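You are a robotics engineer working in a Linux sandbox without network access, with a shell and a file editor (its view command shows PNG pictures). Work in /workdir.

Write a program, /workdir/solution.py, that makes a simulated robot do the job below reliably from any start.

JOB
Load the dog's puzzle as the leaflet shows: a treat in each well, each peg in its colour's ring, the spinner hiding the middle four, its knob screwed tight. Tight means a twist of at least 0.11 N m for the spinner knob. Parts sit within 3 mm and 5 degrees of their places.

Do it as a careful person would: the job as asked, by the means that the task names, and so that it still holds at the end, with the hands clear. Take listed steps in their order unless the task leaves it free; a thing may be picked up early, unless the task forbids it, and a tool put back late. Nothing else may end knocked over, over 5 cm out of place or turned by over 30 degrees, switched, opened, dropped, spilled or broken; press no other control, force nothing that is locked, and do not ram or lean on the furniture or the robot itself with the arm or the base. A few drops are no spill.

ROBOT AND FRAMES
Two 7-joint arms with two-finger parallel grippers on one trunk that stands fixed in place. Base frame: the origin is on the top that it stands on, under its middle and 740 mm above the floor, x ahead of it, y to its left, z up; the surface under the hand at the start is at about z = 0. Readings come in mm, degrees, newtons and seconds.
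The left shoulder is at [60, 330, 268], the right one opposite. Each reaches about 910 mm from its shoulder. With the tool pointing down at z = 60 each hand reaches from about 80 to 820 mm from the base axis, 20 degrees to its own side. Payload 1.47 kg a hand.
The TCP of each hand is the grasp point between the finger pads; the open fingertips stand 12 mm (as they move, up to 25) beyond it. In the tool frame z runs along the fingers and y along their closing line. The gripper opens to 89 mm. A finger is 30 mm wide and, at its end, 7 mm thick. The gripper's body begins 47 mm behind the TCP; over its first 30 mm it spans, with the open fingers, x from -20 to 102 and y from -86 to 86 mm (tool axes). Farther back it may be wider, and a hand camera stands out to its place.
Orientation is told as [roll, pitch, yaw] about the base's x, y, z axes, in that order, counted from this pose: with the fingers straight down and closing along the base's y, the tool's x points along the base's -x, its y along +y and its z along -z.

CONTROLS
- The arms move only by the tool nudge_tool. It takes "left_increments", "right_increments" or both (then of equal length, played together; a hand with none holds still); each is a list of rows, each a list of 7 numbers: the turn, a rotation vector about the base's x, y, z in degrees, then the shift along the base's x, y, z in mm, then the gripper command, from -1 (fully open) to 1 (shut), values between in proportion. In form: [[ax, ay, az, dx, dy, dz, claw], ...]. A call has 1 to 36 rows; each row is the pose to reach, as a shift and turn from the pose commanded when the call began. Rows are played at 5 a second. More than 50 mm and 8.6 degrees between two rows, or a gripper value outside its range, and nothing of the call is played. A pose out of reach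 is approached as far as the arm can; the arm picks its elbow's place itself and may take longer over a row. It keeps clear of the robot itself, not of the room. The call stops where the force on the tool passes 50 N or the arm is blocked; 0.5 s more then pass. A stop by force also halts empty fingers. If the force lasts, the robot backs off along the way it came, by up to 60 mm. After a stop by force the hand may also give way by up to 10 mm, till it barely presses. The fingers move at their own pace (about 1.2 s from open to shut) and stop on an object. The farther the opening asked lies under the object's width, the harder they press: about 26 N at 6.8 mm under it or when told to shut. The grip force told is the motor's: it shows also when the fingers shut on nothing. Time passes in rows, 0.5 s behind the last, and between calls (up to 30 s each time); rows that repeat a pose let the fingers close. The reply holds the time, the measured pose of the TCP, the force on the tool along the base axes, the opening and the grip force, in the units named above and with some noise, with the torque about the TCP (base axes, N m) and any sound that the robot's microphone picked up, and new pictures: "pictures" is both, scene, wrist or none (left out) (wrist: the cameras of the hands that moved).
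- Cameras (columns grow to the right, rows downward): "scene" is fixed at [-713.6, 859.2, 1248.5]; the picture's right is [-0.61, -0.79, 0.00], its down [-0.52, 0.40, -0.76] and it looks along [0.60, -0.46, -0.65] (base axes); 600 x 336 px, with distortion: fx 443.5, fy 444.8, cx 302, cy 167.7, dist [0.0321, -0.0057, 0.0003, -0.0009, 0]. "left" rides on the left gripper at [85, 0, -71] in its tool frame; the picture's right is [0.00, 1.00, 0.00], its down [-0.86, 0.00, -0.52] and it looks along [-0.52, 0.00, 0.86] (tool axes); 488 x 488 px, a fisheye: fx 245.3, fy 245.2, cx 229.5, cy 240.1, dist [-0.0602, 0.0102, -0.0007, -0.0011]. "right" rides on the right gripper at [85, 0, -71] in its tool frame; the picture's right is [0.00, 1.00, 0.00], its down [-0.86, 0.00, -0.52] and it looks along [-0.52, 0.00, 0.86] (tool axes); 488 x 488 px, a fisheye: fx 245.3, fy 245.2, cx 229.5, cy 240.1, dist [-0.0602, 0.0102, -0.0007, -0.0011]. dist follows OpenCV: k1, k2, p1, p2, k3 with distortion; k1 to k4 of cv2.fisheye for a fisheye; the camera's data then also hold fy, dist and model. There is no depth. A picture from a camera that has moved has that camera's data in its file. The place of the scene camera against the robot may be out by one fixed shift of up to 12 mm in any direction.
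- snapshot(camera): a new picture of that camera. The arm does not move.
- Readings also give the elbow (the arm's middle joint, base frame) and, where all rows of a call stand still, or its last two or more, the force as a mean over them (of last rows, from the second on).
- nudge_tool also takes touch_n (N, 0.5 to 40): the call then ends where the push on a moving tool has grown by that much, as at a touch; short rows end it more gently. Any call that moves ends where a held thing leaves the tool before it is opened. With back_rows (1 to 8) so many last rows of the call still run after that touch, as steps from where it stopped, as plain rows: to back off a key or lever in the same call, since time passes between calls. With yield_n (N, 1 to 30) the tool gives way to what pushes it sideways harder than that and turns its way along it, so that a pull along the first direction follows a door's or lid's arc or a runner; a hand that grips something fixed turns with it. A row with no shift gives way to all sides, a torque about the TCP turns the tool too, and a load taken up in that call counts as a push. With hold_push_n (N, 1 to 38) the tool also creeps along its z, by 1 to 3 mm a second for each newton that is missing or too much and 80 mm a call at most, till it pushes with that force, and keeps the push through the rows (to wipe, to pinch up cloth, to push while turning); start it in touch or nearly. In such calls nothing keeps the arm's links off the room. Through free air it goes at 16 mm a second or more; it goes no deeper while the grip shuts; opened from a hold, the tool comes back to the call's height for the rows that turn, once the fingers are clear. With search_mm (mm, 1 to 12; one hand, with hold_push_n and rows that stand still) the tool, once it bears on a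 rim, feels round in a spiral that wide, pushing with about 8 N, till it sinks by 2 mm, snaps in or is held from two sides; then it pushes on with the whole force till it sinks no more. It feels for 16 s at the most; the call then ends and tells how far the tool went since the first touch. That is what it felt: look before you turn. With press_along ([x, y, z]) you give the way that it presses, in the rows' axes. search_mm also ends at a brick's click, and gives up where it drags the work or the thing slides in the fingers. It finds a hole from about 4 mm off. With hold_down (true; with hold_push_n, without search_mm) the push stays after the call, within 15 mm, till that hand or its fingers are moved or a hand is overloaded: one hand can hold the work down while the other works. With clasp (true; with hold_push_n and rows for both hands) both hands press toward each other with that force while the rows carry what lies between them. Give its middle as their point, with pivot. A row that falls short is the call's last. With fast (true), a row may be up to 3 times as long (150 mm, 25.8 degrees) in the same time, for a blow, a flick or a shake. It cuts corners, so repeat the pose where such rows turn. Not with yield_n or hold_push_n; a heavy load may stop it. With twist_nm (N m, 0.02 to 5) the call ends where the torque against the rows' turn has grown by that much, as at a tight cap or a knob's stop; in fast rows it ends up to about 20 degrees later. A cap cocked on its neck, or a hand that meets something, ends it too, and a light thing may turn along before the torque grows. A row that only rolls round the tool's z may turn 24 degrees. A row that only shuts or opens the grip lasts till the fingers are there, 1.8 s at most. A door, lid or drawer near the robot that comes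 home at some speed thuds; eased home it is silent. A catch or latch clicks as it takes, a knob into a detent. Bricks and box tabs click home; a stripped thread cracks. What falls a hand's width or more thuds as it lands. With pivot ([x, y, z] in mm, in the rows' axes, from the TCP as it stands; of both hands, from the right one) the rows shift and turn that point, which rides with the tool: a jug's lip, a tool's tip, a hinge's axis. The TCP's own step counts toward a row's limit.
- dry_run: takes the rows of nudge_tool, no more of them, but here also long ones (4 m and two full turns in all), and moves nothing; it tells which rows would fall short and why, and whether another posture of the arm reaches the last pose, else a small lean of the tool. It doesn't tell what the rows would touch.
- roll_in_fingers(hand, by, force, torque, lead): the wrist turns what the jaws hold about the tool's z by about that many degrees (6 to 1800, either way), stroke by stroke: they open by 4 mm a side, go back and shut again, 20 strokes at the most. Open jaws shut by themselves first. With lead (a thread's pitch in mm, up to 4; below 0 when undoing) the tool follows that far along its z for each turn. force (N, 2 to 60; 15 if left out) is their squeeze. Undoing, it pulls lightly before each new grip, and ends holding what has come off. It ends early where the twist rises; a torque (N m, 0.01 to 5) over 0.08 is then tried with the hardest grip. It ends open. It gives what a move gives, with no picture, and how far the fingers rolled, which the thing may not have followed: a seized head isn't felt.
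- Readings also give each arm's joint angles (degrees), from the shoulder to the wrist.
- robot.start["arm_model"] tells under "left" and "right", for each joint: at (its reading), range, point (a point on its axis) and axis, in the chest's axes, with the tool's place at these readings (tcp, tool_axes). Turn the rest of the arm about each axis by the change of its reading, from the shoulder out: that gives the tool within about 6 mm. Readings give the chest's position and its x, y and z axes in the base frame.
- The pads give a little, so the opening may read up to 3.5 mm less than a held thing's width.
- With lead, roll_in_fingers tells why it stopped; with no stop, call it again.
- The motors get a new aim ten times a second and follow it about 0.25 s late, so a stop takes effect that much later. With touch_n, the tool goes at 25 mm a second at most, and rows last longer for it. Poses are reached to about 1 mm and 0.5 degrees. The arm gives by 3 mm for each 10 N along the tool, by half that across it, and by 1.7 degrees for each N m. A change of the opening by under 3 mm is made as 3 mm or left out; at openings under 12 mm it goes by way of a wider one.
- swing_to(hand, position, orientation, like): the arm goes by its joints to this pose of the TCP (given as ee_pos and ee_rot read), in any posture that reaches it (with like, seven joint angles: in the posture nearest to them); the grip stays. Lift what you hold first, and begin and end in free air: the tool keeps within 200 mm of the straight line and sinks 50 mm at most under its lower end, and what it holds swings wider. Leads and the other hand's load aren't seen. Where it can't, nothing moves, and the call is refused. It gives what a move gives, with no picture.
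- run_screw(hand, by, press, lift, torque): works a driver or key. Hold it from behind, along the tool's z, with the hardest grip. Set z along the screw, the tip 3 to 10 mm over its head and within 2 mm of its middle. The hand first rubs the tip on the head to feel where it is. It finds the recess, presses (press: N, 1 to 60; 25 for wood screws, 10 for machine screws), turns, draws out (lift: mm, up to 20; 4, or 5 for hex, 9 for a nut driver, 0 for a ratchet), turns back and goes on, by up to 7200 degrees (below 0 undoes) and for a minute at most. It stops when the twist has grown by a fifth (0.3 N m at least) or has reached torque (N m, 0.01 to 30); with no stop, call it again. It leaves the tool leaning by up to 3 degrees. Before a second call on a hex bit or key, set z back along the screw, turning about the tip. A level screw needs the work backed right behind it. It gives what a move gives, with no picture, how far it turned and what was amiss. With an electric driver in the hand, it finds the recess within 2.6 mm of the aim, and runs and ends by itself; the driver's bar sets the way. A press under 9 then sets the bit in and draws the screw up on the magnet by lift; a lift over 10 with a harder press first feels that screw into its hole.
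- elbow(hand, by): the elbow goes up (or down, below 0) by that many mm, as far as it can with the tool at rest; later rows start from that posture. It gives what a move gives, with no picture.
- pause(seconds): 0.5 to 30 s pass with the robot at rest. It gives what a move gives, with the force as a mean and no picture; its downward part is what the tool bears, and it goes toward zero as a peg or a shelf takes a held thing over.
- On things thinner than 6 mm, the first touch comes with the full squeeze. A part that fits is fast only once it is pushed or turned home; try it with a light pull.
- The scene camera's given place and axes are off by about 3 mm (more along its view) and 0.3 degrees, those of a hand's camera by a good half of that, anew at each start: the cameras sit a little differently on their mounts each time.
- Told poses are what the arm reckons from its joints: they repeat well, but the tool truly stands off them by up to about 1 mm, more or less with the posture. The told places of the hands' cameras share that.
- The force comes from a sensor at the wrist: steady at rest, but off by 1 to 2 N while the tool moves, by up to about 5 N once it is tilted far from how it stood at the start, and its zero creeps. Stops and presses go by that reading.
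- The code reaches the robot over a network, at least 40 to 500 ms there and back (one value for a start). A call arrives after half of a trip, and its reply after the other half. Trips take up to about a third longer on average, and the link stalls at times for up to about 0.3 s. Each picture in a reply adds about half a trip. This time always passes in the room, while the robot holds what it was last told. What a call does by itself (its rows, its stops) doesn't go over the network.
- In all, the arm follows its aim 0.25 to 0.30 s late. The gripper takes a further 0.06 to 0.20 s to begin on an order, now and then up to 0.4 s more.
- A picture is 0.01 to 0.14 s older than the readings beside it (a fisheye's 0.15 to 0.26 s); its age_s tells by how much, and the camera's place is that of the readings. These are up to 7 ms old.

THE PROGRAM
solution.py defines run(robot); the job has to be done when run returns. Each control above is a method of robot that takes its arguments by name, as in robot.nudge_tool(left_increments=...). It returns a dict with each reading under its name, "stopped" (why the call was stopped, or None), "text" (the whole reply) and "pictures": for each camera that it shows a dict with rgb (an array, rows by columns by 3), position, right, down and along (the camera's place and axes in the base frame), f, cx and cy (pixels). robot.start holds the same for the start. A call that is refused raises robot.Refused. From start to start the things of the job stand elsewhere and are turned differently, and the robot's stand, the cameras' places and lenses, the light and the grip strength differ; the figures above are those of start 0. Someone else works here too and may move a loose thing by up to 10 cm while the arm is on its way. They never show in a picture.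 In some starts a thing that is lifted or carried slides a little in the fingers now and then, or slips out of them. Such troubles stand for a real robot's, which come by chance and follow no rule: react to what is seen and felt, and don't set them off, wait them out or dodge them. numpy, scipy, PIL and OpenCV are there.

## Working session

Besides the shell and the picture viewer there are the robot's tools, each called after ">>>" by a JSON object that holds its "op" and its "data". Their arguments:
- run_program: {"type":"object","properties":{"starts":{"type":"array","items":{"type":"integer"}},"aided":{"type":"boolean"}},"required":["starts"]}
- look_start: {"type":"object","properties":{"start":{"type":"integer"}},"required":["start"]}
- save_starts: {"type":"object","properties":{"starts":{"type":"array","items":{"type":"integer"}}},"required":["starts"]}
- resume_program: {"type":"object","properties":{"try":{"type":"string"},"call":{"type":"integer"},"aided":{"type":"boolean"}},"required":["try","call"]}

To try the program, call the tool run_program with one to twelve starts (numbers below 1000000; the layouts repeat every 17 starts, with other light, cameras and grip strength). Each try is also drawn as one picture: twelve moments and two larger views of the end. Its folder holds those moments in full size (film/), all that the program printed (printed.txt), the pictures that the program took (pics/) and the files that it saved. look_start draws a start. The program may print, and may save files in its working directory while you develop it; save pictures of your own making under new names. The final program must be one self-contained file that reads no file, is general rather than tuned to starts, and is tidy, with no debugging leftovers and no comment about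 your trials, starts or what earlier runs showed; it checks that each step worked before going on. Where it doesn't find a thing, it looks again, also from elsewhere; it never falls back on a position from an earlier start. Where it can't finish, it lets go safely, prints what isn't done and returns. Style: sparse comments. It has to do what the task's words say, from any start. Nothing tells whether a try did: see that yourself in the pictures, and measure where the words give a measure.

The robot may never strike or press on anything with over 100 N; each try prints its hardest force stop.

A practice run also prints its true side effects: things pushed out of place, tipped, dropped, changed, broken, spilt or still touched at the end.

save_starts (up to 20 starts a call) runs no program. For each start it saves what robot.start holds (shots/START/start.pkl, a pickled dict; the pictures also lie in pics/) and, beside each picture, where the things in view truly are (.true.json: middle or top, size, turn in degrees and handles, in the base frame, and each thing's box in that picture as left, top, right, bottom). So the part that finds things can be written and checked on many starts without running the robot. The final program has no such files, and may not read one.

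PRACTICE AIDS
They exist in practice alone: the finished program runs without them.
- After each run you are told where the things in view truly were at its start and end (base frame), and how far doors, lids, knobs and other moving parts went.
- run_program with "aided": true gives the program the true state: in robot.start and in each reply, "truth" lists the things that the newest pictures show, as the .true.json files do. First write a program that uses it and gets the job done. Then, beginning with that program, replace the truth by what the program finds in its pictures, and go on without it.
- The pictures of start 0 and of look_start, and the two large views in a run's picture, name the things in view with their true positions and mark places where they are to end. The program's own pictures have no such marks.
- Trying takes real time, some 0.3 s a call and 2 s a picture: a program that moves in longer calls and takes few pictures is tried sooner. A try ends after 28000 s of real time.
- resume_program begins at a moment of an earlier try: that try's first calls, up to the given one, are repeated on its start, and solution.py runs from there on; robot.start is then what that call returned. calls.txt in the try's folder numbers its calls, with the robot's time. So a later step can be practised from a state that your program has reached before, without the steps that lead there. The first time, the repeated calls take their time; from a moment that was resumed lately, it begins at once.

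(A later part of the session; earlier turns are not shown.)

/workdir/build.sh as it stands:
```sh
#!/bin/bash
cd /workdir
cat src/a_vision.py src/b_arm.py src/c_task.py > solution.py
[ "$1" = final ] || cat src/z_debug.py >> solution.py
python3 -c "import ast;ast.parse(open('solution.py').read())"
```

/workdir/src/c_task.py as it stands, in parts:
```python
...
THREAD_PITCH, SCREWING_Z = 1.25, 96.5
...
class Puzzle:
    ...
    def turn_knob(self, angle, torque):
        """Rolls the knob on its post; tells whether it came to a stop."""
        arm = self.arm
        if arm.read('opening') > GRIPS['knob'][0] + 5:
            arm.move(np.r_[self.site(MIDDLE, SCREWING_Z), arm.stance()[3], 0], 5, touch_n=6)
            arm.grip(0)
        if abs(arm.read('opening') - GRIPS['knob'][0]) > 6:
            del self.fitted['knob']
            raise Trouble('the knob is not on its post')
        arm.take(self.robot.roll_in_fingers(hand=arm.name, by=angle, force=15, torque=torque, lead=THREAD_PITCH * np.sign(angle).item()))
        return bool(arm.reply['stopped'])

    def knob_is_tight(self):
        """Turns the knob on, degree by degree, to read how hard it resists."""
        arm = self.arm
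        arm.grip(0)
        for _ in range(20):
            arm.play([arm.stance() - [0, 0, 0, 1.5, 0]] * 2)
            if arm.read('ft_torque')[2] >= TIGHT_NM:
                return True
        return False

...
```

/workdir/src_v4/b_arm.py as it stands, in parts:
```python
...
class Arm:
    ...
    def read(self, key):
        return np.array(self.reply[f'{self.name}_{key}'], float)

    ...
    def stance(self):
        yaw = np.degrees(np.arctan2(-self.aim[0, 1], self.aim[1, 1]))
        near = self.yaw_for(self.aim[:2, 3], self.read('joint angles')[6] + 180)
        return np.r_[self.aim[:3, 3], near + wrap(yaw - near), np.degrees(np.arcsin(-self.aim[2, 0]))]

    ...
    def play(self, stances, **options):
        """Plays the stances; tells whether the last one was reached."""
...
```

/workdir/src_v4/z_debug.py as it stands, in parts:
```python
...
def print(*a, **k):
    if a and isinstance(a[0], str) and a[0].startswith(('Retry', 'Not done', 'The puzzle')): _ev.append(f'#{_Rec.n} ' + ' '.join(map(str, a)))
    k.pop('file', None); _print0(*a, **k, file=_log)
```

```bash
cd /workdir && for s in 1 2 7; do echo == $s; grep -n "square_spinner" runs/025_start$s/log.txt | grep -v "dry" | cut -c1-200 | sed 's/<_w.* p\[/ p[/' | head -12; done; echo; grep "^#" runs/025_start0/log.txt | cut -c1-140 | sed -n 1,75p
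```

```text
== 1
99:#71 t273.9 r travel<approach<square_spinner  p[310.4, -65.3, 144.9] r[0.0, -0.2, 160.4] F[-0.3, 0.2, 0.0] T0.0 w64.0/0.0 J3=40.1 
100:#72 t275.2 r move<square_spinner p[310.0, -64.9, 94.8] r[0.0, 0.0, 160.5] F[-0.1, 0.3, 0.1] T0.0 w64.0/0.1 J3=43.5 
101:#73 t277.4 r move<square_spinner p[310.8, -65.0, 60.4] r[-0.1, 0.0, 160.5] F[0.0, 0.3, 0.3] T0.01 w64.0/0.1 J3=44.9 
102:#74 t279.3 r grip<square_spinner p[310.9, -64.8, 60.7] r[-0.2, 0.1, 160.5] F[0.1, 0.1, 0.4] T-0.01 w52.4/18.8 J3=44.9 
103:#75 t282.6 r square_spinner p[290.2, -89.4, 60.4] r[-0.1, -0.1, 120.4] F[0.8, 2.5, 0.1] T-0.08 w52.4/18.2 J3=46.3 
104:#76 t284.5 r grip<square_spinner p[290.1, -89.6, 60.3] r[-0.1, -0.1, 120.4] F[0.1, 0.4, 0.1] T0.01 w63.6/0.2 J3=46.3 
105:#77 t286.2 r move<rise<square_spinner  p[290.1, -89.7, 144.9] r[-0.2, -0.1, 120.4] F[0.0, 0.0, -0.2] T0.0 w63.6/0.1 J3=38.6 
== 2
90:#63 t244.4 l travel<approach<square_spinner  p[239.7, -50.0, 145.0] r[0.1, 0.2, 84.6] F[-0.3, 0.3, 0.0] T0.0 w64.1/0.1 J3=39.3 
91:#64 t245.5 l move<square_spinner p[239.1, -50.5, 95.2] r[0.2, 0.2, 84.5] F[-0.4, -0.1, -0.1] T-0.02 w64.1/0.1 J3=39.4 
92:#65 t247.6 l move<square_spinner p[239.2, -49.1, 60.4] r[0.2, 0.2, 84.5] F[0.1, 0.5, -0.4] T0.0 w64.1/0.0 J3=37.5 
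93:#66 t249.5 l grip<square_spinner p[239.3, -49.4, 60.5] r[-0.1, 0.0, 84.5] F[-0.2, 0.3, 0.2] T0.0 w52.3/16.1 J3=37.3 
94:#67 t252.0 l square_spinner p[258.7, -56.3, 60.4] r[0.1, -0.3, 59.6] F[0.1, 1.9, 0.0] T-0.03 w52.3/16.0 J3=39.0 
95:#68 t253.7 l grip<square_spinner p[258.6, -56.2, 60.3] r[0.1, -0.3, 59.6] F[-0.3, 0.3, 0.1] T0.0 w63.6/0.1 J3=39.0 
96:#69 t255.1 l move<rise<square_spinner  p[257.7, -56.1, 145.1] r[0.0, -0.2, 59.6] F[-0.2, 0.3, -0.2] T-0.01 w63.6/0.1 J3=42.9 
== 7
99:#71 t269.9 r travel<approach<square_spinner  p[372.3, -291.9, 144.9] r[0.0, -0.1, 102.0] F[0.3, -0.2, 0.8] T0.01 w64.0/0.1 J3=27.8 
100:#72 t271.0 r move<square_spinner p[371.8, -291.4, 95.2] r[0.0, -0.2, 102.0] F[0.4, 0.0, 0.8] T0.01 w64.0/0.1 J3=30.5 
101:#73 t273.1 r move<square_spinner p[371.8, -291.8, 60.1] r[0.0, -0.1, 102.0] F[0.6, 0.1, 1.2] T0.02 w64.0/0.2 J3=32.5 
102:#74 t275.0 r grip<square_spinner p[371.8, -291.7, 60.3] r[0.0, -0.1, 102.0] F[1.0, 0.2, 1.5] T0.01 w52.4/17.6 J3=32.5 
103:#75 t276.9 r square_spinner p[382.2, -288.7, 60.1] r[0.0, -0.1, 115.5] F[0.7, 0.1, 1.2] T0.0 w52.4/17.5 J3=31.2 
104:#76 t278.6 r grip<square_spinner p[382.2, -288.8, 60.1] r[0.0, -0.1, 115.5] F[0.5, -0.5, 1.2] T0.01 w63.6/0.0 J3=31.2 
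105:#77 t280.2 r move<rise<square_spinner  p[382.0, -288.2, 145.1] r[-0.1, 0.0, 115.5] F[0.2, -0.1, 0.7] T0.01 w63.6/0.1 J3=26.6 

#1 t4.2 r travel<park<use<survey<find_board  p[319.6, -450.8, 260.2] r[0.1, -0.2, -44.7] F[0.3, 0.2, 0.1] T0.0 w88.8/0.0 J3=-7.8 
#2 t5.8 l travel<survey<find_board  p[329.4, 330.0, 260.3] r[0.1, -0.1, 19.9] F[-0.1, 0.0, -0.3] T0.0 w88.8/0.1 J3=-27.4 
#4 t7.8 l travel<park<use<survey<find_board  p[319.9, 450.7, 260.1] r[0.1, -0.1, 44.9] F[-0.1, -0.1, -0.1] T0.0 w88.8/0.0 J3=-35.6 
#5 t9.4 r travel<survey<find_board  p[329.8, -329.7, 259.9] r[-0.2, 0.2, -20.0] F[-0.2, 0.1, -0.3] T-0.01 w88.8/0.0 J3=2.3 
#7 t11.6 r travel<park<use<survey<find_board  p[320.2, -450.2, 259.3] r[0.1, 0.2, -44.7] F[0.2, 0.4, -0.2] T-0.01 w88.8/0.0 J3=-7.1 
#8 t14.6 l travel<survey<find_board  p[329.6, 108.7, 259.2] r[-0.1, 0.1, 0.0] F[0.0, -0.1, -0.3] T0.0 w88.8/0.0 J3=-14.4 
#10 t18.2 l travel<park<use<survey<find_board  p[320.5, 451.2, 260.9] r[0.0, 0.0, 44.6] F[-0.1, -0.2, -0.1] T0.0 w88.8/0.0 J3=-36.0 
#11 t21.4 r travel<survey<find_board  p[329.8, -109.9, 260.5] r[0.0, -0.4, -0.2] F[0.0, 0.1, -0.2] T0.0 w88.8/0.0 J3=23.8 
#13 t24.8 r travel<park<use<survey<find_board  p[319.8, -450.3, 259.8] r[0.0, -0.1, -44.9] F[-0.3, 0.3, -0.3] T-0.01 w88.8/0.2 J3=-6.9 
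#14 t26.2 l travel<survey<find_board  p[299.7, 519.8, 260.2] r[0.0, 0.1, 58.3] F[0.1, 0.1, -0.3] T0.0 w88.8/0.1 J3=-41.3 
#16 t28.1 l travel<park<use<survey<find_board  p[319.9, 449.4, 259.6] r[0.2, -0.1, 45.0] F[0.2, 0.2, 0.0] T0.0 w88.8/0.0 J3=-35.5 
#17 t29.6 r travel<survey<find_board  p[300.3, -520.5, 259.6] r[0.1, 0.2, -58.2] F[-0.1, 0.1, -0.3] T0.0 w88.8/0.1 J3=-13.4 
#19 t31.6 r travel<park<use<survey<find_board  p[320.4, -449.9, 260.1] r[-0.2, 0.0, -44.8] F[0.0, -0.1, -0.2] T0.0 w88.8/0.1 J3=-6.7 
#20 t35.0 l travel<survey<find_board  p[240.0, 59.3, 259.5] r[0.1, -0.1, 0.1] F[0.1, 0.7, -0.3] T0.0 w88.8/0.0 J3=-1.7 
#22 t38.6 l travel<park<use<survey<find_board  p[320.6, 450.3, 259.7] r[0.1, 0.1, 45.0] F[-0.1, 0.2, -0.1] T0.0 w88.8/0.2 J3=-35.7 
#23 t41.8 r travel<survey<find_board  p[240.0, -59.2, 260.2] r[0.0, 0.1, 0.0] F[0.1, 0.2, 0.0] T0.0 w88.8/0.0 J3=32.9 
#25 t45.7 r travel<park<use<calibrate<hover_over  p[320.1, -450.4, 260.5] r[0.2, -0.2, -44.9] F[-0.1, -0.1, -0.1] T0.0 w88.8/0.0 J3=-7.3 
#26 t49.5 l travel<calibrate<hover_over<pick<fetch  p[272.2, 36.4, 190.0] r[0.1, -0.1, -16.7] F[0.4, 0.3, 0.2] T0.01 w88.8/0.2 J3=-11.5 
#28 t52.7 l travel<calibrate<hover_over<pick<fetch  p[269.9, 59.0, 145.0] r[0.0, -0.2, 43.6] F[0.2, 0.0, 0.0] T0.01 w88.8/0.1 J3=-3.6 
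#30 t56.1 l travel<calibrate<hover_over<pick<fetch  p[239.8, 63.5, 144.8] r[-0.2, -0.1, 113.6] F[0.4, 0.5, 0.1] T0.0 w88.8/0.0 J3=8.2 
#32 t59.6 l travel<calibrate<hover_over<pick<fetch  p[226.7, 37.8, 145.3] r[0.0, 0.0, -176.6] F[0.2, 0.4, 0.0] T0.0 w88.8/0.1 J3=23.1 
#35 t65.3 l travel<approach<hover_over<pick<fetch  p[604.8, 278.9, 144.6] r[0.2, -0.2, 50.9] F[0.2, 0.4, 0.0] T0.0 w54.8/0.1 J3=-11.7 
#37 t66.8 l move<pick<fetch<bring<put_on  p[600.3, 266.8, 90.9] r[-0.3, 0.0, 52.2] F[0.4, 0.1, 0.4] T0.0 w54.8/0.1 J3=-10.3 
#38 t68.6 l move<pick<fetch<bring<put_on {'touch_n': 6} p[599.3, 266.6, 63.6] r[-0.3, 0.1, 52.1] F[0.4, 0.2, 0.0] T0.01 w54.8/0.0 J3=-9.5 
#40 t70.8 l pick<fetch<bring<put_on {'touch_n': 5} p[599.1, 267.0, 34.9] r[-0.1, 0.1, 51.7] F[0.3, 0.0, 0.2] T0.01 w44.9/0.1 J3=-8.7 
#41 t72.6 l grip<pick<fetch<bring<put_on  p[599.1, 267.0, 34.8] r[0.0, 0.1, 51.6] F[0.1, 0.3, 0.3] T0.0 w29.7/25.8 J3=-8.7 
#43 t74.4 l move<rise<pick<fetch<bring  p[598.7, 267.2, 145.1] r[0.0, 0.1, 51.7] F[0.5, 0.1, -0.8] T0.0 w29.7/25.4 J3=-9.1 
#45 t78.3 l travel<approach<bring<put_on  p[253.3, 39.3, 144.8] r[0.2, 0.3, 42.9] F[0.5, 0.2, -0.6] T0.0 w29.7/25.9 J3=11.5 
#47 t79.8 l align<bring<put_on  p[252.1, 41.8, 117.2] r[0.2, 0.3, 42.9] F[0.7, 0.1, -0.7] T0.0 w29.7/25.8 J3=11.8 
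#49 t84.4 l lower<insert<put_on {'touch_n': 4} p[251.9, 40.3, 71.0] r[0.2, -0.1, 43.0] F[-0.1, 0.4, 0.3] T0.0 w29.7/25.8 J3=13.0 stopped in 
#50 t85.6 l grip<let_go<put_on  p[251.9, 40.4, 70.9] r[-0.3, -0.2, 43.0] F[0.2, 0.3, 0.2] T0.01 w42.9/0.1 J3=13.0 
#51 t86.8 l move<rise<let_go<put_on  p[251.5, 41.7, 145.2] r[-0.1, -0.1, 43.0] F[0.4, 0.0, 0.3] T0.0 w42.9/0.2 J3=11.9 
#53 t90.7 l travel<park<use<calibrate<hover_over  p[319.8, 450.8, 259.9] r[-0.1, 0.1, 45.1] F[0.3, -0.1, 0.1] T0.0 w42.9/0.0 J3=-32.0 
#54 t95.3 r travel<calibrate<hover_over<pick<fetch  p[276.7, 50.2, 190.3] r[0.1, -0.3, 22.3] F[-0.2, 0.1, -0.2] T0.0 w54.8/0.1 J3=37.2 
#56 t99.3 r travel<calibrate<hover_over<pick<fetch  p[269.5, 27.5, 145.1] r[0.1, -0.3, -37.1] F[-0.2, 0.0, 0.0] T0.0 w54.8/0.0 J3=39.5 
#58 t102.7 r travel<calibrate<hover_over<pick<fetch  p[242.6, 20.1, 145.1] r[0.2, -0.3, -107.0] F[0.0, 0.2, -0.2] T0.01 w54.8/0.2 J3=49.3 
#60 t106.1 r travel<calibrate<hover_over<pick<fetch  p[228.3, 43.4, 145.2] r[0.2, -0.1, -177.4] F[-0.2, 0.1, -0.2] T0.0 w54.8/0.0 J3=61.4 
#62 t107.6 r raise_elbow<approach<hover_over<pick<fetch<bring {'by': 300} p[228.3, 43.4, 145.2] r[0.2, -0.1, -177.4] F[-0.4, 0.1, -0.1] T0.0
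#64 t110.9 r travel<approach<hover_over<pick<fetch  p[120.9, -220.1, 145.2] r[-0.4, -23.4, -126.7] F[-0.2, 0.3, 0.0] T0.01 w54.8/0.0 J3=24.8
#66 t112.4 r move<pick<fetch<bring<put_knob  p[119.2, -223.5, 89.8] r[-0.2, -24.0, -148.7] F[0.0, 0.3, 0.2] T0.02 w54.8/0.1 J3=28.0 
#67 t114.4 r move<pick<fetch<bring<put_knob {'touch_n': 6} p[119.5, -223.3, 56.2] r[-0.2, -23.9, -148.6] F[-0.3, 0.4, 0.1] T0.03 w54.8/0.1 J
#69 t116.4 r pick<fetch<bring<put_knob {'touch_n': 5} p[119.0, -223.6, 30.4] r[0.2, -23.5, -149.2] F[-0.2, 0.0, 0.0] T0.01 w45.9/0.1 J3=33.7
#70 t118.2 r grip<pick<fetch<bring<put_knob  p[119.1, -223.5, 30.5] r[0.2, -23.5, -149.2] F[-0.2, 0.1, 0.7] T0.01 w31.7/26.4 J3=33.6 
#72 t120.0 r move<rise<pick<fetch<bring  p[118.6, -223.4, 144.7] r[0.1, -23.5, -149.1] F[-0.4, 0.2, -0.6] T0.01 w31.7/25.4 J3=22.7 
#74 t123.2 r travel<approach<set_down<fetch<bring  p[348.6, -179.7, 145.3] r[-0.1, -23.6, -171.7] F[-0.4, 0.2, -0.1] T0.01 w31.7/26.1 J3=25.
#76 t129.0 r move<set_down<fetch<bring<put_knob {'touch_n': 3} p[348.0, -179.9, 30.5] r[0.0, -23.6, -171.7] F[-0.4, 0.0, 1.4] T0.0 w31.7/26.
#77 t130.6 r grip<let_go<set_down<fetch<bring  p[348.0, -179.9, 30.5] r[0.0, -23.6, -171.7] F[0.0, 0.3, 0.3] T0.01 w45.2/0.0 J3=24.2 
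#78 t132.2 r move<rise<let_go<set_down<fetch  p[347.8, -179.5, 145.6] r[-0.1, -23.4, -171.7] F[-0.3, 0.2, 0.0] T0.01 w45.2/0.0 J3=24.6 
#80 t134.4 r travel<approach<hover_over<pick<fetch  p[340.1, -180.2, 144.8] r[-0.1, 0.2, -170.7] F[-0.2, 0.4, 0.2] T0.0 w56.1/0.0 J3=25.3 
#82 t135.8 r move<pick<fetch<bring<put_knob  p[339.9, -179.2, 90.3] r[-0.1, 0.1, -170.7] F[-0.3, 0.2, 0.2] T0.0 w56.1/0.0 J3=28.0 
#83 t138.0 r move<pick<fetch<bring<put_knob {'touch_n': 6} p[340.1, -179.6, 53.3] r[0.0, 0.1, -170.2] F[-0.3, 0.2, 0.0] T0.0 w56.1/0.1 J3=29
#85 t140.0 r pick<fetch<bring<put_knob {'touch_n': 5} p[340.1, -180.5, 28.1] r[0.0, 0.0, -171.7] F[-0.2, 0.0, -0.1] T-0.01 w45.9/0.0 J3=30.6
#86 t141.6 r grip<pick<fetch<bring<put_knob  p[340.1, -180.5, 28.2] r[0.0, 0.0, -171.7] F[-0.3, 0.2, 0.1] T0.0 w31.4/26.4 J3=30.6 
#88 t143.4 r move<rise<pick<fetch<bring  p[339.3, -180.9, 144.8] r[-0.1, 0.0, -171.6] F[-0.2, 0.2, -0.3] T-0.01 w31.4/26.0 J3=24.9 
#89 dry right hand would fall short: row 26, 27, 28, 29, 30 (row 26: the arm would meet the robot's body; short by 1.0 mm and 12.0 degrees; 
#91 t150.0 r travel<approach<bring<put_knob  p[254.1, 42.1, 145.4] r[-0.1, -0.1, 2.4] F[-0.4, 0.0, -0.1] T0.0 w31.4/25.6 J3=25.3 
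#93 t151.4 r align<bring<put_knob  p[251.4, 41.4, 110.8] r[-0.2, -0.1, 2.4] F[0.0, 0.0, 0.0] T0.0 w31.4/26.1 J3=25.7 
#95 t153.5 r lower<insert<put_knob {'touch_n': 4} p[252.1, 41.2, 100.8] r[-0.1, -0.1, 2.4] F[-0.1, 0.3, 0.5] T0.0 w31.4/25.5 J3=25.6 stopped
#96 t159.3 r put_knob<_w {'hold_push_n': 4, 'twist_nm': 0.1} p[252.1, 41.2, 100.0] r[0.0, 0.1, 82.6] F[-0.9, -0.6, 3.2] T0.03 w31.4/26.4 J3=
#97 t222.1 r turn_knob<<genexpr><put_knob<_w {'by': 1800, 'force': 15, 'torque': 0.2, 'lead': 1.25} p[251.9, 41.2, 96.8] r[0.0, -0.2, 92.2] 
#98 t223.4 r move<turn_knob<<genexpr><put_knob {'touch_n': 6} p[251.9, 42.5, 97.0] r[0.0, -0.3, 92.2] F[1.0, 2.1, 0.0] T0.02 w31.4/25.9 J3=2
#99 t224.6 r grip<turn_knob<<genexpr><put_knob  p[251.9, 42.5, 97.0] r[0.0, -0.3, 92.1] F[1.0, 2.4, 0.2] T0.0 w31.4/25.9 J3=25.2 
#100 t287.5 r turn_knob<<genexpr><put_knob<_w {'by': 1800, 'force': 15, 'torque': 0.2, 'lead': 1.25} p[252.3, 40.7, 94.1] r[0.8, -0.2, 91.9]
#101 t288.9 r move<turn_knob<<genexpr><put_knob {'touch_n': 6} p[251.9, 42.4, 96.6] r[-0.3, -0.1, 91.9] F[1.1, 2.0, -0.4] T0.02 w31.4/25.6 J
#102 t290.1 r grip<turn_knob<<genexpr><put_knob  p[251.9, 42.4, 96.6] r[-0.3, -0.2, 91.9] F[1.3, 2.2, -0.6] T0.03 w31.4/26.3 J3=25.6 
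#103 t313.4 r turn_knob<<genexpr><put_knob<_w {'by': 1800, 'force': 15, 'torque': 0.2, 'lead': 1.25} p[252.1, 41.1, 96.6] r[0.2, 0.2, 174.6]
#104 t315.2 r grip<knob_is_tight<<genexpr><put_knob  p[252.1, 41.2, 96.6] r[0.2, 0.2, 174.6] F[-0.2, 0.0, 0.2] T0.03 w31.4/25.7 J3=28.4 
#105 t316.2 r knob_is_tight<<genexpr><put_knob  p[252.1, 41.2, 96.6] r[0.2, 0.2, 174.2] F[0.3, -0.6, 0.1] T0.59 w31.4/26.2 J3=28.3 
#106 t317.8 r grip<let_go<put_knob  p[252.1, 41.2, 96.6] r[0.2, 0.2, 173.1] F[-0.2, 0.1, -0.1] T0.01 w45.2/0.1 J3=28.3 
#107 t318.8 r move<rise<let_go<put_knob  p[251.7, 40.6, 144.9] r[-0.1, 0.4, 173.2] F[-0.6, 0.1, -0.6] T0.01 w45.2/0.2 J3=28.4 
#111 t322.1 r travel<approach<square_spinner  p[208.3, 25.0, 145.1] r[-0.1, -0.1, -159.6] F[-0.2, 0.3, -0.4] T0.01 w64.4/0.0 J3=28.2 
#112 t323.1 r move<square_spinner<_w  p[207.6, 25.5, 95.4] r[0.0, -0.2, -159.6] F[-0.2, 0.2, 0.2] T0.02 w64.4/0.1 J3=29.6 
#113 t325.2 r move<square_spinner<_w {'touch_n': 4} p[208.0, 25.8, 60.5] r[0.0, -0.1, -159.6] F[-0.4, 0.4, -0.6] T0.01 w64.4/0.1 J3=29.5 
#114 t327.0 r grip<square_spinner<_w  p[208.1, 25.4, 60.3] r[0.0, -0.2, -159.7] F[-0.4, 0.3, -0.2] T0.0 w52.5/17.2 J3=29.5 
#115 t329.4 r square_spinner<_w {'touch_n': 10} p[205.6, 45.2, 60.3] r[0.1, 0.0, 175.6] F[-1.3, -0.6, 0.2] T-0.06 w52.5/17.0 J3=28.3 
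```

```bash
cd /workdir && grep -h "knob_is_tight" runs/02[15]*/log.txt runs/010*/log.txt runs/009*/log.txt | grep -v "grip<" | sed 's/.* T\([-0-9.]*\) w.*/\1/' | tr '\n' ' '; echo; grep -h "turn_knob.*'by'" runs/025_start0/log.txt | cut -c100-700; python3 - <<'EOF'
import pickle,glob,collections,re
C=collections.Counter()
for f in glob.glob('/workdir/runs/02[15]*/log.pkl'):
    for n,k,R in pickle.load(open(f,'rb')):
        if isinstance(R,dict):
            for l in R.get('text','').split('\n'):
                if re.search('sound|heard|thud|click|crack',l): C[l[:80]]+=1
print(C)
EOF
```

```text
0.41 0.2 0.19 0.17 0.19 0.44 0.19 0.17 0.23 0.19 0.19 0.46 0.56 0.23 0.4 0.59 0.2 0.19 0.42 0.21 
 p[251.9, 41.2, 96.8] r[0.0, -0.2, 92.2] F[-0.4, 0.1, -0.4] T0.01 w46.9/0.0 J3=25.2  fingers rolled: 890.0 strokes: 6
} p[252.3, 40.7, 94.1] r[0.8, -0.2, 91.9] F[-0.2, 0.3, 0.0] T0.01 w45.9/0.1 J3=25.5  fingers rolled: 900.0 strokes: 6
} p[252.1, 41.1, 96.6] r[0.2, 0.2, 174.6] F[-0.2, 0.2, -0.2] T0.01 w46.5/0.1 J3=28.4 the twist at the wrist rose to the torque asked for fingers rolled: 85.0 strokes: 3
Counter({'heard: thud': 2})grep: runs/010*/log.txt: No such file or directory
grep: runs/009*/log.txt: No such file or directory
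```

```bash
cd /workdir && python3 - <<'EOF'
p='src/c_task.py'; s=open(p).read()
s=s.replace("""        for _ in range(20):
            arm.play([arm.stance() - [0, 0, 0, 1.5, 0]] * 2)""","""        for _ in range(30):
            arm.play([arm.stance() - [0, 0, 0, 1, 0]] * 2)""")
s=s.replace("""lead=THREAD_PITCH * np.sign(angle).item()))
""","""lead=THREAD_PITCH * np.sign(angle).item()))
        arm.asked_opening = float(arm.read('opening'))
""")
open(p,'w').write(s)
EOF
./build.sh
```

```text
(no output)
```

>>> {"op": "run_program", "data": {"starts": [30,32,33,34,35,36,37,38,39,40,41,42]}}

```text
start 30: the program ran to its end; ended at 785 s after 339 calls; force stops 0; side effects: none; picture: runs/026_start30/film.png
truly, at the start (base frame, mm): dog puzzle board middle [275.0, -14.0, 39.0], turned -93.0 degrees; dog treat middle [214.0, 414.0, 12.0], turned -81.0 degrees; dog treat middle [218.0, 359.0, 12.0], turned -81.0 degrees; dog treat middle [231.0, 302.0, 12.0], turned -81.0 degrees; dog treat middle [236.0, 243.0, 12.0], turned -81.0 degrees; dog treat middle [271.0, 421.0, 12.0], turned -81.0 degrees; dog treat middle [276.0, 366.0, 12.0], turned -81.0 degrees; dog treat middle [288.0, 312.0, 12.0], turned -81.0 degrees; dog treat middle [294.0, 254.0, 12.0], turned -81.0 degrees; puzzle peg middle [300.0, -352.0, 26.0], turned 140.0 degrees; puzzle peg middle [142.0, -223.0, 26.0], turned 21.0 degrees; puzzle peg middle [487.0, -87.0, 26.0], turned -72.0 degrees; puzzle peg middle [486.0, 10.0, 26.0], turned 176.0 degrees; clover spinner middle [493.0, 381.0, 14.0], turned 73.0 degrees; spinner knob middle [422.0, -243.0, 10.0], turned 24.0 degrees; treat tin middle [254.0, 333.0, 5.0], turned -81.0 degrees
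truly, at the end (base frame, mm): dog puzzle board middle [274.0, -14.0, 39.0], turned -93.0 degrees; dog treat middle [333.0, 94.0, 16.0], turned 168.0 degrees; puzzle peg middle [333.0, 96.0, 52.0], turned -156.0 degrees; puzzle peg middle [320.0, -130.0, 52.0], turned 72.0 degrees; puzzle peg middle [228.0, 101.0, 52.0], turned 139.0 degrees; puzzle peg middle [216.0, -124.0, 52.0], turned -39.0 degrees; clover spinner middle [275.0, -14.0, 50.0], turned -3.0 degrees; spinner knob middle [274.0, -14.0, 75.0], turned 84.0 degrees; treat tin middle [254.0, 333.0, 5.0], turned -81.0 degrees; can of pet food middle [705.0, -505.0, 55.0], turned -115.0 degrees
#339 The puzzle is loaded.

start 32: the program ran to its end; ended at 552 s after 313 calls; force stops 0; side effects: none; picture: runs/026_start32/film.png
truly, at the start (base frame, mm): dog puzzle board middle [386.0, 58.0, 39.0], turned -14.0 degrees; dog treat middle [267.0, 443.0, 12.0], turned -110.0 degrees; dog treat middle [245.0, 392.0, 12.0], turned -110.0 degrees; dog treat middle [229.0, 336.0, 12.0], turned -110.0 degrees; dog treat middle [206.0, 282.0, 12.0], turned -110.0 degrees; dog treat middle [321.0, 422.0, 12.0], turned -110.0 degrees; dog treat middle [300.0, 371.0, 12.0], turned -110.0 degrees; dog treat middle [284.0, 318.0, 12.0], turned -110.0 degrees; dog treat middle [262.0, 264.0, 12.0], turned -110.0 degrees; puzzle peg middle [531.0, -308.0, 26.0], turned 81.0 degrees; puzzle peg middle [360.0, -177.0, 26.0], turned -35.0 degrees; puzzle peg middle [444.0, -189.0, 26.0], turned 44.0 degrees; puzzle peg middle [227.0, -234.0, 26.0], turned -60.0 degrees; clover spinner middle [461.0, 280.0, 14.0], turned 17.0 degrees; spinner knob middle [492.0, -119.0, 10.0], turned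 62.0 degrees; treat tin middle [264.0, 353.0, 5.0], turned -110.0 degrees
truly, at the end (base frame, mm): dog puzzle board middle [386.0, 59.0, 39.0], turned -14.0 degrees; dog treat middle [289.0, 136.0, 16.0], turned -159.0 degrees; puzzle peg middle [288.0, 136.0, 52.0], turned -97.0 degrees; puzzle peg middle [509.0, 83.0, 52.0], turned 146.0 degrees; puzzle peg middle [264.0, 35.0, 52.0], turned -28.0 degrees; puzzle peg middle [484.0, -19.0, 52.0], turned -26.0 degrees; clover spinner middle [386.0, 59.0, 50.0], turned -13.0 degrees; spinner knob middle [386.0, 59.0, 75.0], turned 82.0 degrees; treat tin middle [265.0, 357.0, 5.0], turned -110.0 degrees; can of pet food middle [705.0, -505.0, 55.0], turned -115.0 degrees
#313 The puzzle is loaded.

start 33: the program ran to its end; ended at 572 s after 312 calls; force stops 0; side effects: none; picture: runs/026_start33/film.png
truly, at the start (base frame, mm): dog puzzle board middle [280.0, 40.0, 39.0], turned 82.0 degrees; dog treat middle [257.0, 456.0, 12.0], turned -113.0 degrees; dog treat middle [232.0, 407.0, 12.0], turned -113.0 degrees; dog treat middle [213.0, 352.0, 12.0], turned -113.0 degrees; dog treat middle [186.0, 299.0, 12.0], turned -113.0 degrees; dog treat middle [310.0, 431.0, 12.0], turned -113.0 degrees; dog treat middle [285.0, 382.0, 12.0], turned -113.0 degrees; dog treat middle [266.0, 330.0, 12.0], turned -113.0 degrees; dog treat middle [241.0, 278.0, 12.0], turned -113.0 degrees; puzzle peg middle [419.0, -420.0, 26.0], turned -78.0 degrees; puzzle peg middle [491.0, -23.0, 26.0], turned -146.0 degrees; puzzle peg middle [461.0, -130.0, 26.0], turned 121.0 degrees; puzzle peg middle [344.0, -392.0, 26.0], turned 40.0 degrees; clover spinner middle [502.0, 360.0, 14.0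], turned 120.0 degrees; spinner knob middle [361.0, -287.0, 10.0], turned 151.0 degrees; leaflet middle [656.0, 16.0, 133.0], turned -95.0 degrees
truly, at the end (base frame, mm): dog puzzle board middle [280.0, 40.0, 39.0], turned 82.0 degrees; dog treat middle [244.0, 160.0, 16.0], turned 174.0 degrees; dog treat middle [347.0, 144.0, 16.0], turned 155.0 degrees; puzzle peg middle [212.0, -65.0, 52.0], turned 86.0 degrees; puzzle peg middle [245.0, 159.0, 52.0], turned 38.0 degrees; puzzle peg middle [316.0, -79.0, 52.0], turned 69.0 degrees; puzzle peg middle [348.0, 144.0, 52.0], turned 110.0 degrees; clover spinner middle [280.0, 40.0, 50.0], turned 82.0 degrees; spinner knob middle [280.0, 40.0, 75.0], turned -139.0 degrees; treat tin middle [249.0, 366.0, 5.0], turned -113.0 degrees; can of pet food middle [705.0, -505.0, 55.0], turned -115.0 degrees
#312 The puzzle is loaded.

start 34: the program ran to its end; ended at 696 s after 404 calls; force stops 0; side effects: none; picture: runs/026_start34/film.png
truly, at the start (base frame, mm): dog puzzle board middle [252.0, 41.0, 39.0], turned -49.0 degrees; dog treat middle [284.0, 495.0, 12.0], turned -109.0 degrees; dog treat middle [262.0, 444.0, 12.0], turned -109.0 degrees; dog treat middle [247.0, 389.0, 12.0], turned -109.0 degrees; dog treat middle [224.0, 334.0, 12.0], turned -109.0 degrees; dog treat middle [338.0, 474.0, 12.0], turned -109.0 degrees; dog treat middle [317.0, 424.0, 12.0], turned -109.0 degrees; dog treat middle [301.0, 370.0, 12.0], turned -109.0 degrees; dog treat middle [280.0, 316.0, 12.0], turned -109.0 degrees; puzzle peg middle [464.0, -251.0, 26.0], turned 29.0 degrees; puzzle peg middle [452.0, -402.0, 26.0], turned 115.0 degrees; puzzle peg middle [484.0, -85.0,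 26.0], turned -34.0 degrees; puzzle peg middle [278.0, -251.0, 26.0], turned 19.0 degrees; clover spinner middle [599.0, 267.0, 14.0], turned -105.0 degrees; spinner knob middle [113.0, -229.0, 10.0], turned 98.0 degrees; leaflet middle [651.0, -55.0, 133.0], turned -84.0 degrees
truly, at the end (base frame, mm): dog puzzle board middle [252.0, 41.0, 39.0], turned -49.0 degrees; dog treat middle [138.0, 91.0, 16.0], turned -30.0 degrees; dog treat middle [218.0, 160.0, 16.0], turned -174.0 degrees; puzzle peg middle [218.0, 161.0, 52.0], turned 90.0 degrees; puzzle peg middle [366.0, -11.0, 52.0], turned 131.0 degrees; puzzle peg middle [140.0, 92.0, 52.0], turned -146.0 degrees; puzzle peg middle [287.0, -78.0, 52.0], turned -33.0 degrees; clover spinner middle [253.0, 41.0, 50.0], turned -139.0 degrees; spinner knob middle [252.0, 41.0, 75.0], turned -133.0 degrees; treat tin middle [281.0, 405.0, 5.0], turned -109.0 degrees; can of pet food middle [705.0, -505.0, 55.0], turned -115.0 degrees
#205 not where it was
#244 out of reach
#284 out of reach
#404 The puzzle is loaded.

start 35: the program ran to its end; ended at 623 s after 312 calls; force stops 0; side effects: none; picture: runs/026_start35/film.png
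truly, at the start (base frame, mm): dog puzzle board middle [268.0, -50.0, 39.0], turned -104.0 degrees; dog treat middle [178.0, 405.0, 12.0], turned -88.0 degrees; dog treat middle [176.0, 350.0, 12.0], turned -88.0 degrees; dog treat middle [182.0, 292.0, 12.0], turned -88.0 degrees; dog treat middle [180.0, 232.0, 12.0], turned -88.0 degrees; dog treat middle [236.0, 405.0, 12.0], turned -88.0 degrees; dog treat middle [234.0, 350.0, 12.0], turned -88.0 degrees; dog treat middle [239.0, 295.0, 12.0], turned -88.0 degrees; dog treat middle [239.0, 237.0, 12.0], turned -88.0 degrees; puzzle peg middle [213.0, -304.0, 26.0], turned -113.0 degrees; puzzle peg middle [481.0, 39.0, 26.0], turned -64.0 degrees; puzzle peg middle [482.0, -107.0, 26.0], turned -99.0 degrees; puzzle peg middle [471.0, -217.0, 26.0], turned -150.0 degrees; clover spinner middle [407.0, 369.0, 14.0], turned -166.0 degrees; spinner knob middle [339.0, -306.0, 10.0], turned 97.0 degrees; leaflet middle [634.0, -15.0, 133.0], turned -90.0 degrees
truly, at the end (base frame, mm): dog puzzle board middle [268.0, -50.0, 39.0], turned -104.0 degrees; dog treat middle [347.0, 46.0, 16.0], turned 145.0 degrees; dog treat middle [245.0, 73.0, 16.0], turned -90.0 degrees; puzzle peg middle [347.0, 47.0, 52.0], turned 55.0 degrees; puzzle peg middle [289.0, -173.0, 52.0], turned 109.0 degrees; puzzle peg middle [246.0, 72.0, 52.0], turned 149.0 degrees; puzzle peg middle [189.0, -147.0, 52.0], turned 109.0 degrees; clover spinner middle [268.0, -50.0, 50.0], turned 166.0 degrees; spinner knob middle [268.0, -50.0, 75.0], turned 173.0 degrees; treat tin middle [208.0, 320.0, 5.0], turned -88.0 degrees; can of pet food middle [655.0, -555.0, 55.0], turned -115.0 degrees; dog lead middle [645.0, 476.0, 11.0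], turned -75.0 degrees; can of pet food middle [685.0, -445.0, 55.0], turned -80.0 degrees
#312 The puzzle is loaded.

start 36: the program ran to its end; ended at 565 s after 310 calls; force stops 0; side effects: none; picture: runs/026_start36/film.png
truly, at the start (base frame, mm): dog puzzle board middle [234.0, -97.0, 39.0], turned 15.0 degrees; dog treat middle [202.0, 306.0, 12.0], turned -82.0 degrees; dog treat middle [205.0, 251.0, 12.0], turned -82.0 degrees; dog treat middle [217.0, 194.0, 12.0], turned -82.0 degrees; dog treat middle [221.0, 135.0, 12.0], turned -82.0 degrees; dog treat middle [259.0, 312.0, 12.0], turned -82.0 degrees; dog treat middle [263.0, 257.0, 12.0], turned -82.0 degrees; dog treat middle [273.0, 203.0, 12.0], turned -82.0 degrees; dog treat middle [279.0, 145.0, 12.0], turned -82.0 degrees; puzzle peg middle [533.0, -415.0, 26.0], turned 173.0 degrees; puzzle peg middle [267.0, -352.0, 26.0], turned -4.0 degrees; puzzle peg middle [450.0, -321.0, 26.0], turned 91.0 degrees; puzzle peg middle [487.0, -192.0, 26.0], turned -50.0 degrees; clover spinner middle [464.0, 210.0, 14.0], turned -131.0 degrees; spinner knob middle [199.0, -305.0, 10.0], turned 91.0 degrees; leaflet middle [686.0, -109.0, 133.0], turned -89.0 degrees
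truly, at the end (base frame, mm): dog puzzle board middle [234.0, -97.0, 39.0], turned 15.0 degrees; dog treat middle [139.0, -177.0, 16.0], turned -24.0 degrees; dog treat middle [331.0, -19.0, 16.0], turned 163.0 degrees; puzzle peg middle [111.0, -75.0, 52.0], turned 62.0 degrees; puzzle peg middle [330.0, -18.0, 52.0], turned 172.0 degrees; puzzle peg middle [138.0, -175.0, 52.0], turned 139.0 degrees; puzzle peg middle [357.0, -120.0, 52.0], turned -76.0 degrees; clover spinner middle [235.0, -97.0, 50.0], turned -166.0 degrees; spinner knob middle [234.0, -97.0, 75.0], turned -176.0 degrees; treat tin middle [240.0, 225.0, 5.0], turned -82.0 degrees; dog lead middle [695.0, 376.0, 11.0], turned -75.0 degrees; fruit hopper middle [260.0, 825.0, 23.0], turned -90.0 degrees
#310 The puzzle is loaded.

start 37: the program ran to its end; ended at 698 s after 328 calls; force stops 0; side effects: none; picture: runs/026_start37/film.png
truly, at the start (base frame, mm): dog puzzle board middle [270.0, -77.0, 39.0], turned 16.0 degrees; dog treat middle [294.0, 360.0, 12.0], turned -92.0 degrees; dog treat middle [288.0, 305.0, 12.0], turned -92.0 degrees; dog treat middle [289.0, 247.0, 12.0], turned -92.0 degrees; dog treat middle [283.0, 188.0, 12.0], turned -92.0 degrees; dog treat middle [352.0, 356.0, 12.0], turned -92.0 degrees; dog treat middle [346.0, 301.0, 12.0], turned -92.0 degrees; dog treat middle [347.0, 245.0, 12.0], turned -92.0 degrees; dog treat middle [342.0, 187.0, 12.0], turned -92.0 degrees; puzzle peg middle [450.0, -262.0, 26.0], turned 14.0 degrees; puzzle peg middle [526.0, -256.0, 26.0], turned 127.0 degrees; puzzle peg middle [363.0, -270.0, 26.0], turned 96.0 degrees; puzzle peg middle [225.0, -348.0, 26.0], turned 124.0 degrees;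 clover spinner middle [487.0, 225.0, 14.0], turned -169.0 degrees; spinner knob middle [465.0, -328.0, 10.0], turned -70.0 degrees; leaflet middle [684.0, -65.0, 133.0], turned -90.0 degrees
truly, at the end (base frame, mm): dog puzzle board middle [270.0, -77.0, 39.0], turned 16.0 degrees; dog treat middle [175.0, -159.0, 16.0], turned -134.0 degrees; dog treat middle [393.0, -95.0, 16.0], turned -104.0 degrees; dog treat middle [147.0, -61.0, 16.0], turned -5.0 degrees; dog treat middle [364.0, 5.0, 16.0], turned -74.0 degrees; puzzle peg middle [147.0, -58.0, 52.0], turned 136.0 degrees; puzzle peg middle [365.0, 5.0, 52.0], turned 75.0 degrees; puzzle peg middle [176.0, -158.0, 52.0], turned -9.0 degrees; puzzle peg middle [392.0, -96.0, 52.0], turned -86.0 degrees; clover spinner middle [270.0, -77.0, 50.0], turned -164.0 degrees; spinner knob middle [270.0, -77.0, 75.0], turned -10.0 degrees; treat tin middle [317.0, 273.0, 5.0], turned -92.0 degrees; dog lead middle [695.0, 426.0, 11.0], turned -75.0 degrees
#98 it is not in the fingers
#328 The puzzle is loaded.

start 38: the program ran to its end; ended at 635 s after 319 calls; force stops 0; side effects: none; picture: runs/026_start38/film.png
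truly, at the start (base frame, mm): dog puzzle board middle [337.0, -26.0, 39.0], turned 171.0 degrees; dog treat middle [257.0, 381.0, 12.0], turned -84.0 degrees; dog treat middle [258.0, 325.0, 12.0], turned -84.0 degrees; dog treat middle [268.0, 268.0, 12.0], turned -84.0 degrees; dog treat middle [270.0, 209.0, 12.0], turned -84.0 degrees; dog treat middle [314.0, 385.0, 12.0], turned -84.0 degrees; dog treat middle [316.0, 330.0, 12.0], turned -84.0 degrees; dog treat middle [325.0, 275.0, 12.0], turned -84.0 degrees; dog treat middle [328.0, 217.0, 12.0], turned -84.0 degrees; puzzle peg middle [544.0, -378.0, 26.0], turned -70.0 degrees; puzzle peg middle [323.0, -206.0, 26.0], turned 96.0 degrees; puzzle peg middle [211.0, -295.0, 26.0], turned 80.0 degrees; puzzle peg middle [451.0, -286.0, 26.0], turned -73.0 degrees; clover spinner middle [496.0, 288.0, 14.0], turned -132.0 degrees; spinner knob middle [321.0, -405.0, 10.0], turned 19.0 degrees; treat tin middle [292.0, 298.0, 5.0], turned -84.0 degrees
truly, at the end (base frame, mm): dog puzzle board middle [337.0, -26.0, 39.0], turned 171.0 degrees; dog treat middle [218.0, -59.0, 16.0], turned -67.0 degrees; dog treat middle [442.0, -96.0, 16.0], turned -12.0 degrees; dog treat middle [235.0, 44.0, 16.0], turned -79.0 degrees; dog treat middle [457.0, 7.0, 16.0], turned -87.0 degrees; puzzle peg middle [440.0, -95.0, 52.0], turned 98.0 degrees; puzzle peg middle [216.0, -59.0, 52.0], turned -28.0 degrees; puzzle peg middle [457.0, 7.0, 52.0], turned -120.0 degrees; puzzle peg middle [234.0, 44.0, 52.0], turned 124.0 degrees; clover spinner middle [337.0, -27.0, 50.0], turned 170.0 degrees; spinner knob middle [337.0, -26.0, 75.0], turned 78.0 degrees; treat tin middle [292.0, 298.0, 5.0], turned -84.0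 degrees; dog lead middle [695.0, 426.0, 11.0], turned -75.0 degrees
#319 The puzzle is loaded.

start 39: the program ran to its end; ended at 588 s after 336 calls; force stops 0; side effects: none; picture: runs/026_start39/film.png
truly, at the start (base frame, mm): dog puzzle board middle [331.0, 81.0, 39.0], turned -5.0 degrees; dog treat middle [216.0, 467.0, 12.0], turned -77.0 degrees; dog treat middle [225.0, 412.0, 12.0], turned -77.0 degrees; dog treat middle [241.0, 356.0, 12.0], turned -77.0 degrees; dog treat middle [251.0, 298.0, 12.0], turned -77.0 degrees; dog treat middle [273.0, 478.0, 12.0], turned -77.0 degrees; dog treat middle [282.0, 423.0, 12.0], turned -77.0 degrees; dog treat middle [297.0, 370.0, 12.0], turned -77.0 degrees; dog treat middle [308.0, 313.0, 12.0], turned -77.0 degrees; puzzle peg middle [399.0, -355.0, 26.0], turned 53.0 degrees; puzzle peg middle [425.0, -123.0, 26.0], turned 133.0 degrees; puzzle peg middle [338.0, -100.0, 26.0], turned -146.0 degrees; puzzle peg middle [313.0, -298.0, 26.0], turned -120.0 degrees; clover spinner middle [472.0, 392.0, 14.0], turned 132.0 degrees; spinner knob middle [527.0, -155.0, 10.0], turned 127.0 degrees; treat tin middle [262.0, 389.0, 5.0], turned -77.0 degrees
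truly, at the end (base frame, mm): dog puzzle board middle [331.0, 81.0, 39.0], turned -5.0 degrees; dog treat middle [448.0, 123.0, 16.0], turned 107.0 degrees; dog treat middle [217.0, 37.0, 16.0], turned -107.0 degrees; dog treat middle [439.0, 21.0, 16.0], turned -8.0 degrees; dog treat middle [224.0, 142.0, 16.0], turned -87.0 degrees; puzzle peg middle [223.0, 143.0, 52.0], turned -96.0 degrees; puzzle peg middle [448.0, 123.0, 52.0], turned -52.0 degrees; puzzle peg middle [214.0, 39.0, 52.0], turned 97.0 degrees; puzzle peg middle [439.0, 20.0, 52.0], turned -116.0 degrees; clover spinner middle [330.0, 81.0, 50.0], turned -5.0 degrees; spinner knob middle [331.0, 81.0, 75.0], turned 166.0 degrees; treat tin middle [262.0, 389.0, 5.0], turned -77.0 degrees; can of pet food middle [705.0, -505.0, 55.0], turned -115.0 degrees
#336 The puzzle is loaded.

start 40: the program ran to its end; ended at 562 s after 311 calls; force stops 0; side effects: none; picture: runs/026_start40/film.png
truly, at the start (base frame, mm): dog puzzle board middle [269.0, 19.0, 39.0], turned 80.0 degrees; dog treat middle [251.0, 483.0, 12.0], turned -105.0 degrees; dog treat middle [233.0, 430.0, 12.0], turned -105.0 degrees; dog treat middle [223.0, 373.0, 12.0], turned -105.0 degrees; dog treat middle [204.0, 317.0, 12.0], turned -105.0 degrees; dog treat middle [307.0, 466.0, 12.0], turned -105.0 degrees; dog treat middle [290.0, 414.0, 12.0], turned -105.0 degrees; dog treat middle [278.0, 360.0, 12.0], turned -105.0 degrees; dog treat middle [261.0, 304.0, 12.0], turned -105.0 degrees; puzzle peg middle [319.0, -372.0, 26.0], turned 144.0 degrees; puzzle peg middle [529.0, -209.0, 26.0], turned 116.0 degrees; puzzle peg middle [365.0, -229.0, 26.0], turned 111.0 degrees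; puzzle peg middle [465.0, -79.0, 26.0], turned 95.0 degrees; clover spinner middle [468.0, 369.0, 14.0], turned 69.0 degrees; spinner knob middle [389.0, -316.0, 10.0], turned -171.0 degrees; treat tin middle [256.0, 393.0, 5.0], turned -105.0 degrees
truly, at the end (base frame, mm): dog puzzle board middle [269.0, 19.0, 39.0], turned 80.0 degrees; dog treat middle [300.0, -101.0, 16.0], turned -56.0 degrees; dog treat middle [239.0, 139.0, 16.0], turned -151.0 degrees; puzzle peg middle [198.0, -83.0, 52.0], turned -56.0 degrees; puzzle peg middle [238.0, 138.0, 52.0], turned -39.0 degrees; puzzle peg middle [300.0, -103.0, 52.0], turned 67.0 degrees; puzzle peg middle [340.0, 120.0, 52.0], turned 82.0 degrees; clover spinner middle [269.0, 19.0, 50.0], turned -10.0 degrees; spinner knob middle [269.0, 19.0, 75.0], turned -89.0 degrees; treat tin middle [256.0, 393.0, 5.0], turned -105.0 degrees; can of pet food middle [705.0, -505.0, 55.0], turned -115.0 degrees
#311 The puzzle is loaded.

start 41: the program ran to its end; ended at 537 s after 305 calls; force stops 0; side effects: none; picture: runs/026_start41/film.png
truly, at the start (base frame, mm): dog puzzle board middle [364.0, -245.0, 39.0], turned -20.0 degrees; dog treat middle [248.0, 157.0, 12.0], turned -119.0 degrees; dog treat middle [218.0, 111.0, 12.0], turned -119.0 degrees; dog treat middle [193.0, 59.0, 12.0], turned -119.0 degrees; dog treat middle [160.0, 9.0, 12.0], turned -119.0 degrees; dog treat middle [298.0, 127.0, 12.0], turned -119.0 degrees; dog treat middle [268.0, 81.0, 12.0], turned -119.0 degrees; dog treat middle [243.0, 31.0, 12.0], turned -119.0 degrees; dog treat middle [212.0, -18.0, 12.0], turned -119.0 degrees; puzzle peg middle [480.0, -439.0, 26.0], turned -158.0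 degrees; puzzle peg middle [131.0, -565.0, 26.0], turned -4.0 degrees; puzzle peg middle [329.0, -462.0, 26.0], turned -98.0 degrees; puzzle peg middle [241.0, -522.0, 26.0], turned -138.0 degrees; clover spinner middle [515.0, 71.0, 14.0], turned -133.0 degrees; spinner knob middle [231.0, -591.0, 10.0], turned -150.0 degrees; treat tin middle [230.0, 69.0, 5.0], turned -119.0 degrees
truly, at the end (base frame, mm): dog puzzle board middle [363.0, -245.0, 39.0], turned -20.0 degrees; dog treat middle [451.0, -331.0, 16.0], turned -49.0 degrees; dog treat middle [240.0, -256.0, 16.0], turned -160.0 degrees; dog treat middle [275.0, -158.0, 16.0], turned -95.0 degrees; dog treat middle [322.0, -265.0, 16.0], turned 59.0 degrees; dog treat middle [486.0, -236.0, 16.0], turned 110.0 degrees; dog treat middle [385.0, -286.0, 16.0], turned -92.0 degrees; dog treat middle [404.0, -225.0, 16.0], turned -112.0 degrees; dog treat middle [344.0, -203.0, 16.0], turned -177.0 degrees; puzzle peg middle [275.0, -158.0, 52.0], turned -54.0 degrees; puzzle peg middle [486.0, -235.0, 52.0], turned -47.0 degrees; puzzle peg middle [240.0, -256.0, 52.0], turned -74.0 degrees; puzzle peg middle [452.0, -331.0, 52.0], turned -91.0 degrees; clover spinner middle [363.0, -245.0, 50.0], turned 160.0 degrees; spinner knob middle [363.0, -245.0, 75.0], turned -60.0 degrees; juicer auger middle [395.0, 695.0, 38.0], turned -90.0 degrees
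#305 The puzzle is loaded.

start 42: the program ran to its end; ended at 664 s after 313 calls; force stops 0; side effects: none; picture: runs/026_start42/film.png
truly, at the start (base frame, mm): dog puzzle board middle [352.0, 10.0, 39.0], turned -170.0 degrees; dog treat middle [301.0, 479.0, 12.0], turned -123.0 degrees; dog treat middle [267.0, 434.0, 12.0], turned -123.0 degrees; dog treat middle [239.0, 384.0, 12.0], turned -123.0 degrees; dog treat middle [204.0, 336.0, 12.0], turned -123.0 degrees; dog treat middle [348.0, 446.0, 12.0], turned -123.0 degrees; dog treat middle [316.0, 401.0, 12.0], turned -123.0 degrees; dog treat middle [288.0, 353.0, 12.0], turned -123.0 degrees; dog treat middle [254.0, 306.0, 12.0], turned -123.0 degrees; puzzle peg middle [361.0, -342.0, 26.0], turned -42.0 degrees; puzzle peg middle [239.0, -167.0, 26.0], turned -55.0 degrees; puzzle peg middle [308.0, -250.0, 26.0], turned 14.0 degrees; puzzle peg middle [381.0, -211.0, 26.0], turned -72.0 degrees; clover spinner middle [494.0, 305.0, 14.0], turned 6.0 degrees; spinner knob middle [168.0, -225.0, 10.0], turned 66.0 degrees; treat tin middle [277.0, 392.0, 5.0], turned -123.0 degrees
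truly, at the end (base frame, mm): dog puzzle board middle [352.0, 10.0, 39.0], turned -170.0 degrees; dog treat middle [249.0, -61.0, 16.0], turned -140.0 degrees; dog treat middle [453.0, 80.0, 16.0], turned 84.0 degrees; puzzle peg middle [473.0, -21.0, 52.0], turned 138.0 degrees; puzzle peg middle [250.0, -61.0, 52.0], turned 157.0 degrees; puzzle peg middle [455.0, 81.0, 52.0], turned 42.0 degrees; puzzle peg middle [231.0, 42.0, 52.0], turned 78.0 degrees; clover spinner middle [351.0, 10.0, 50.0], turned -80.0 degrees; spinner knob middle [352.0, 10.0, 75.0], turned 159.0 degrees; treat tin middle [277.0, 392.0, 5.0], turned -123.0 degrees; can of pet food middle [705.0, -505.0, 55.0], turned -115.0 degrees
#313 The puzzle is loaded.
```

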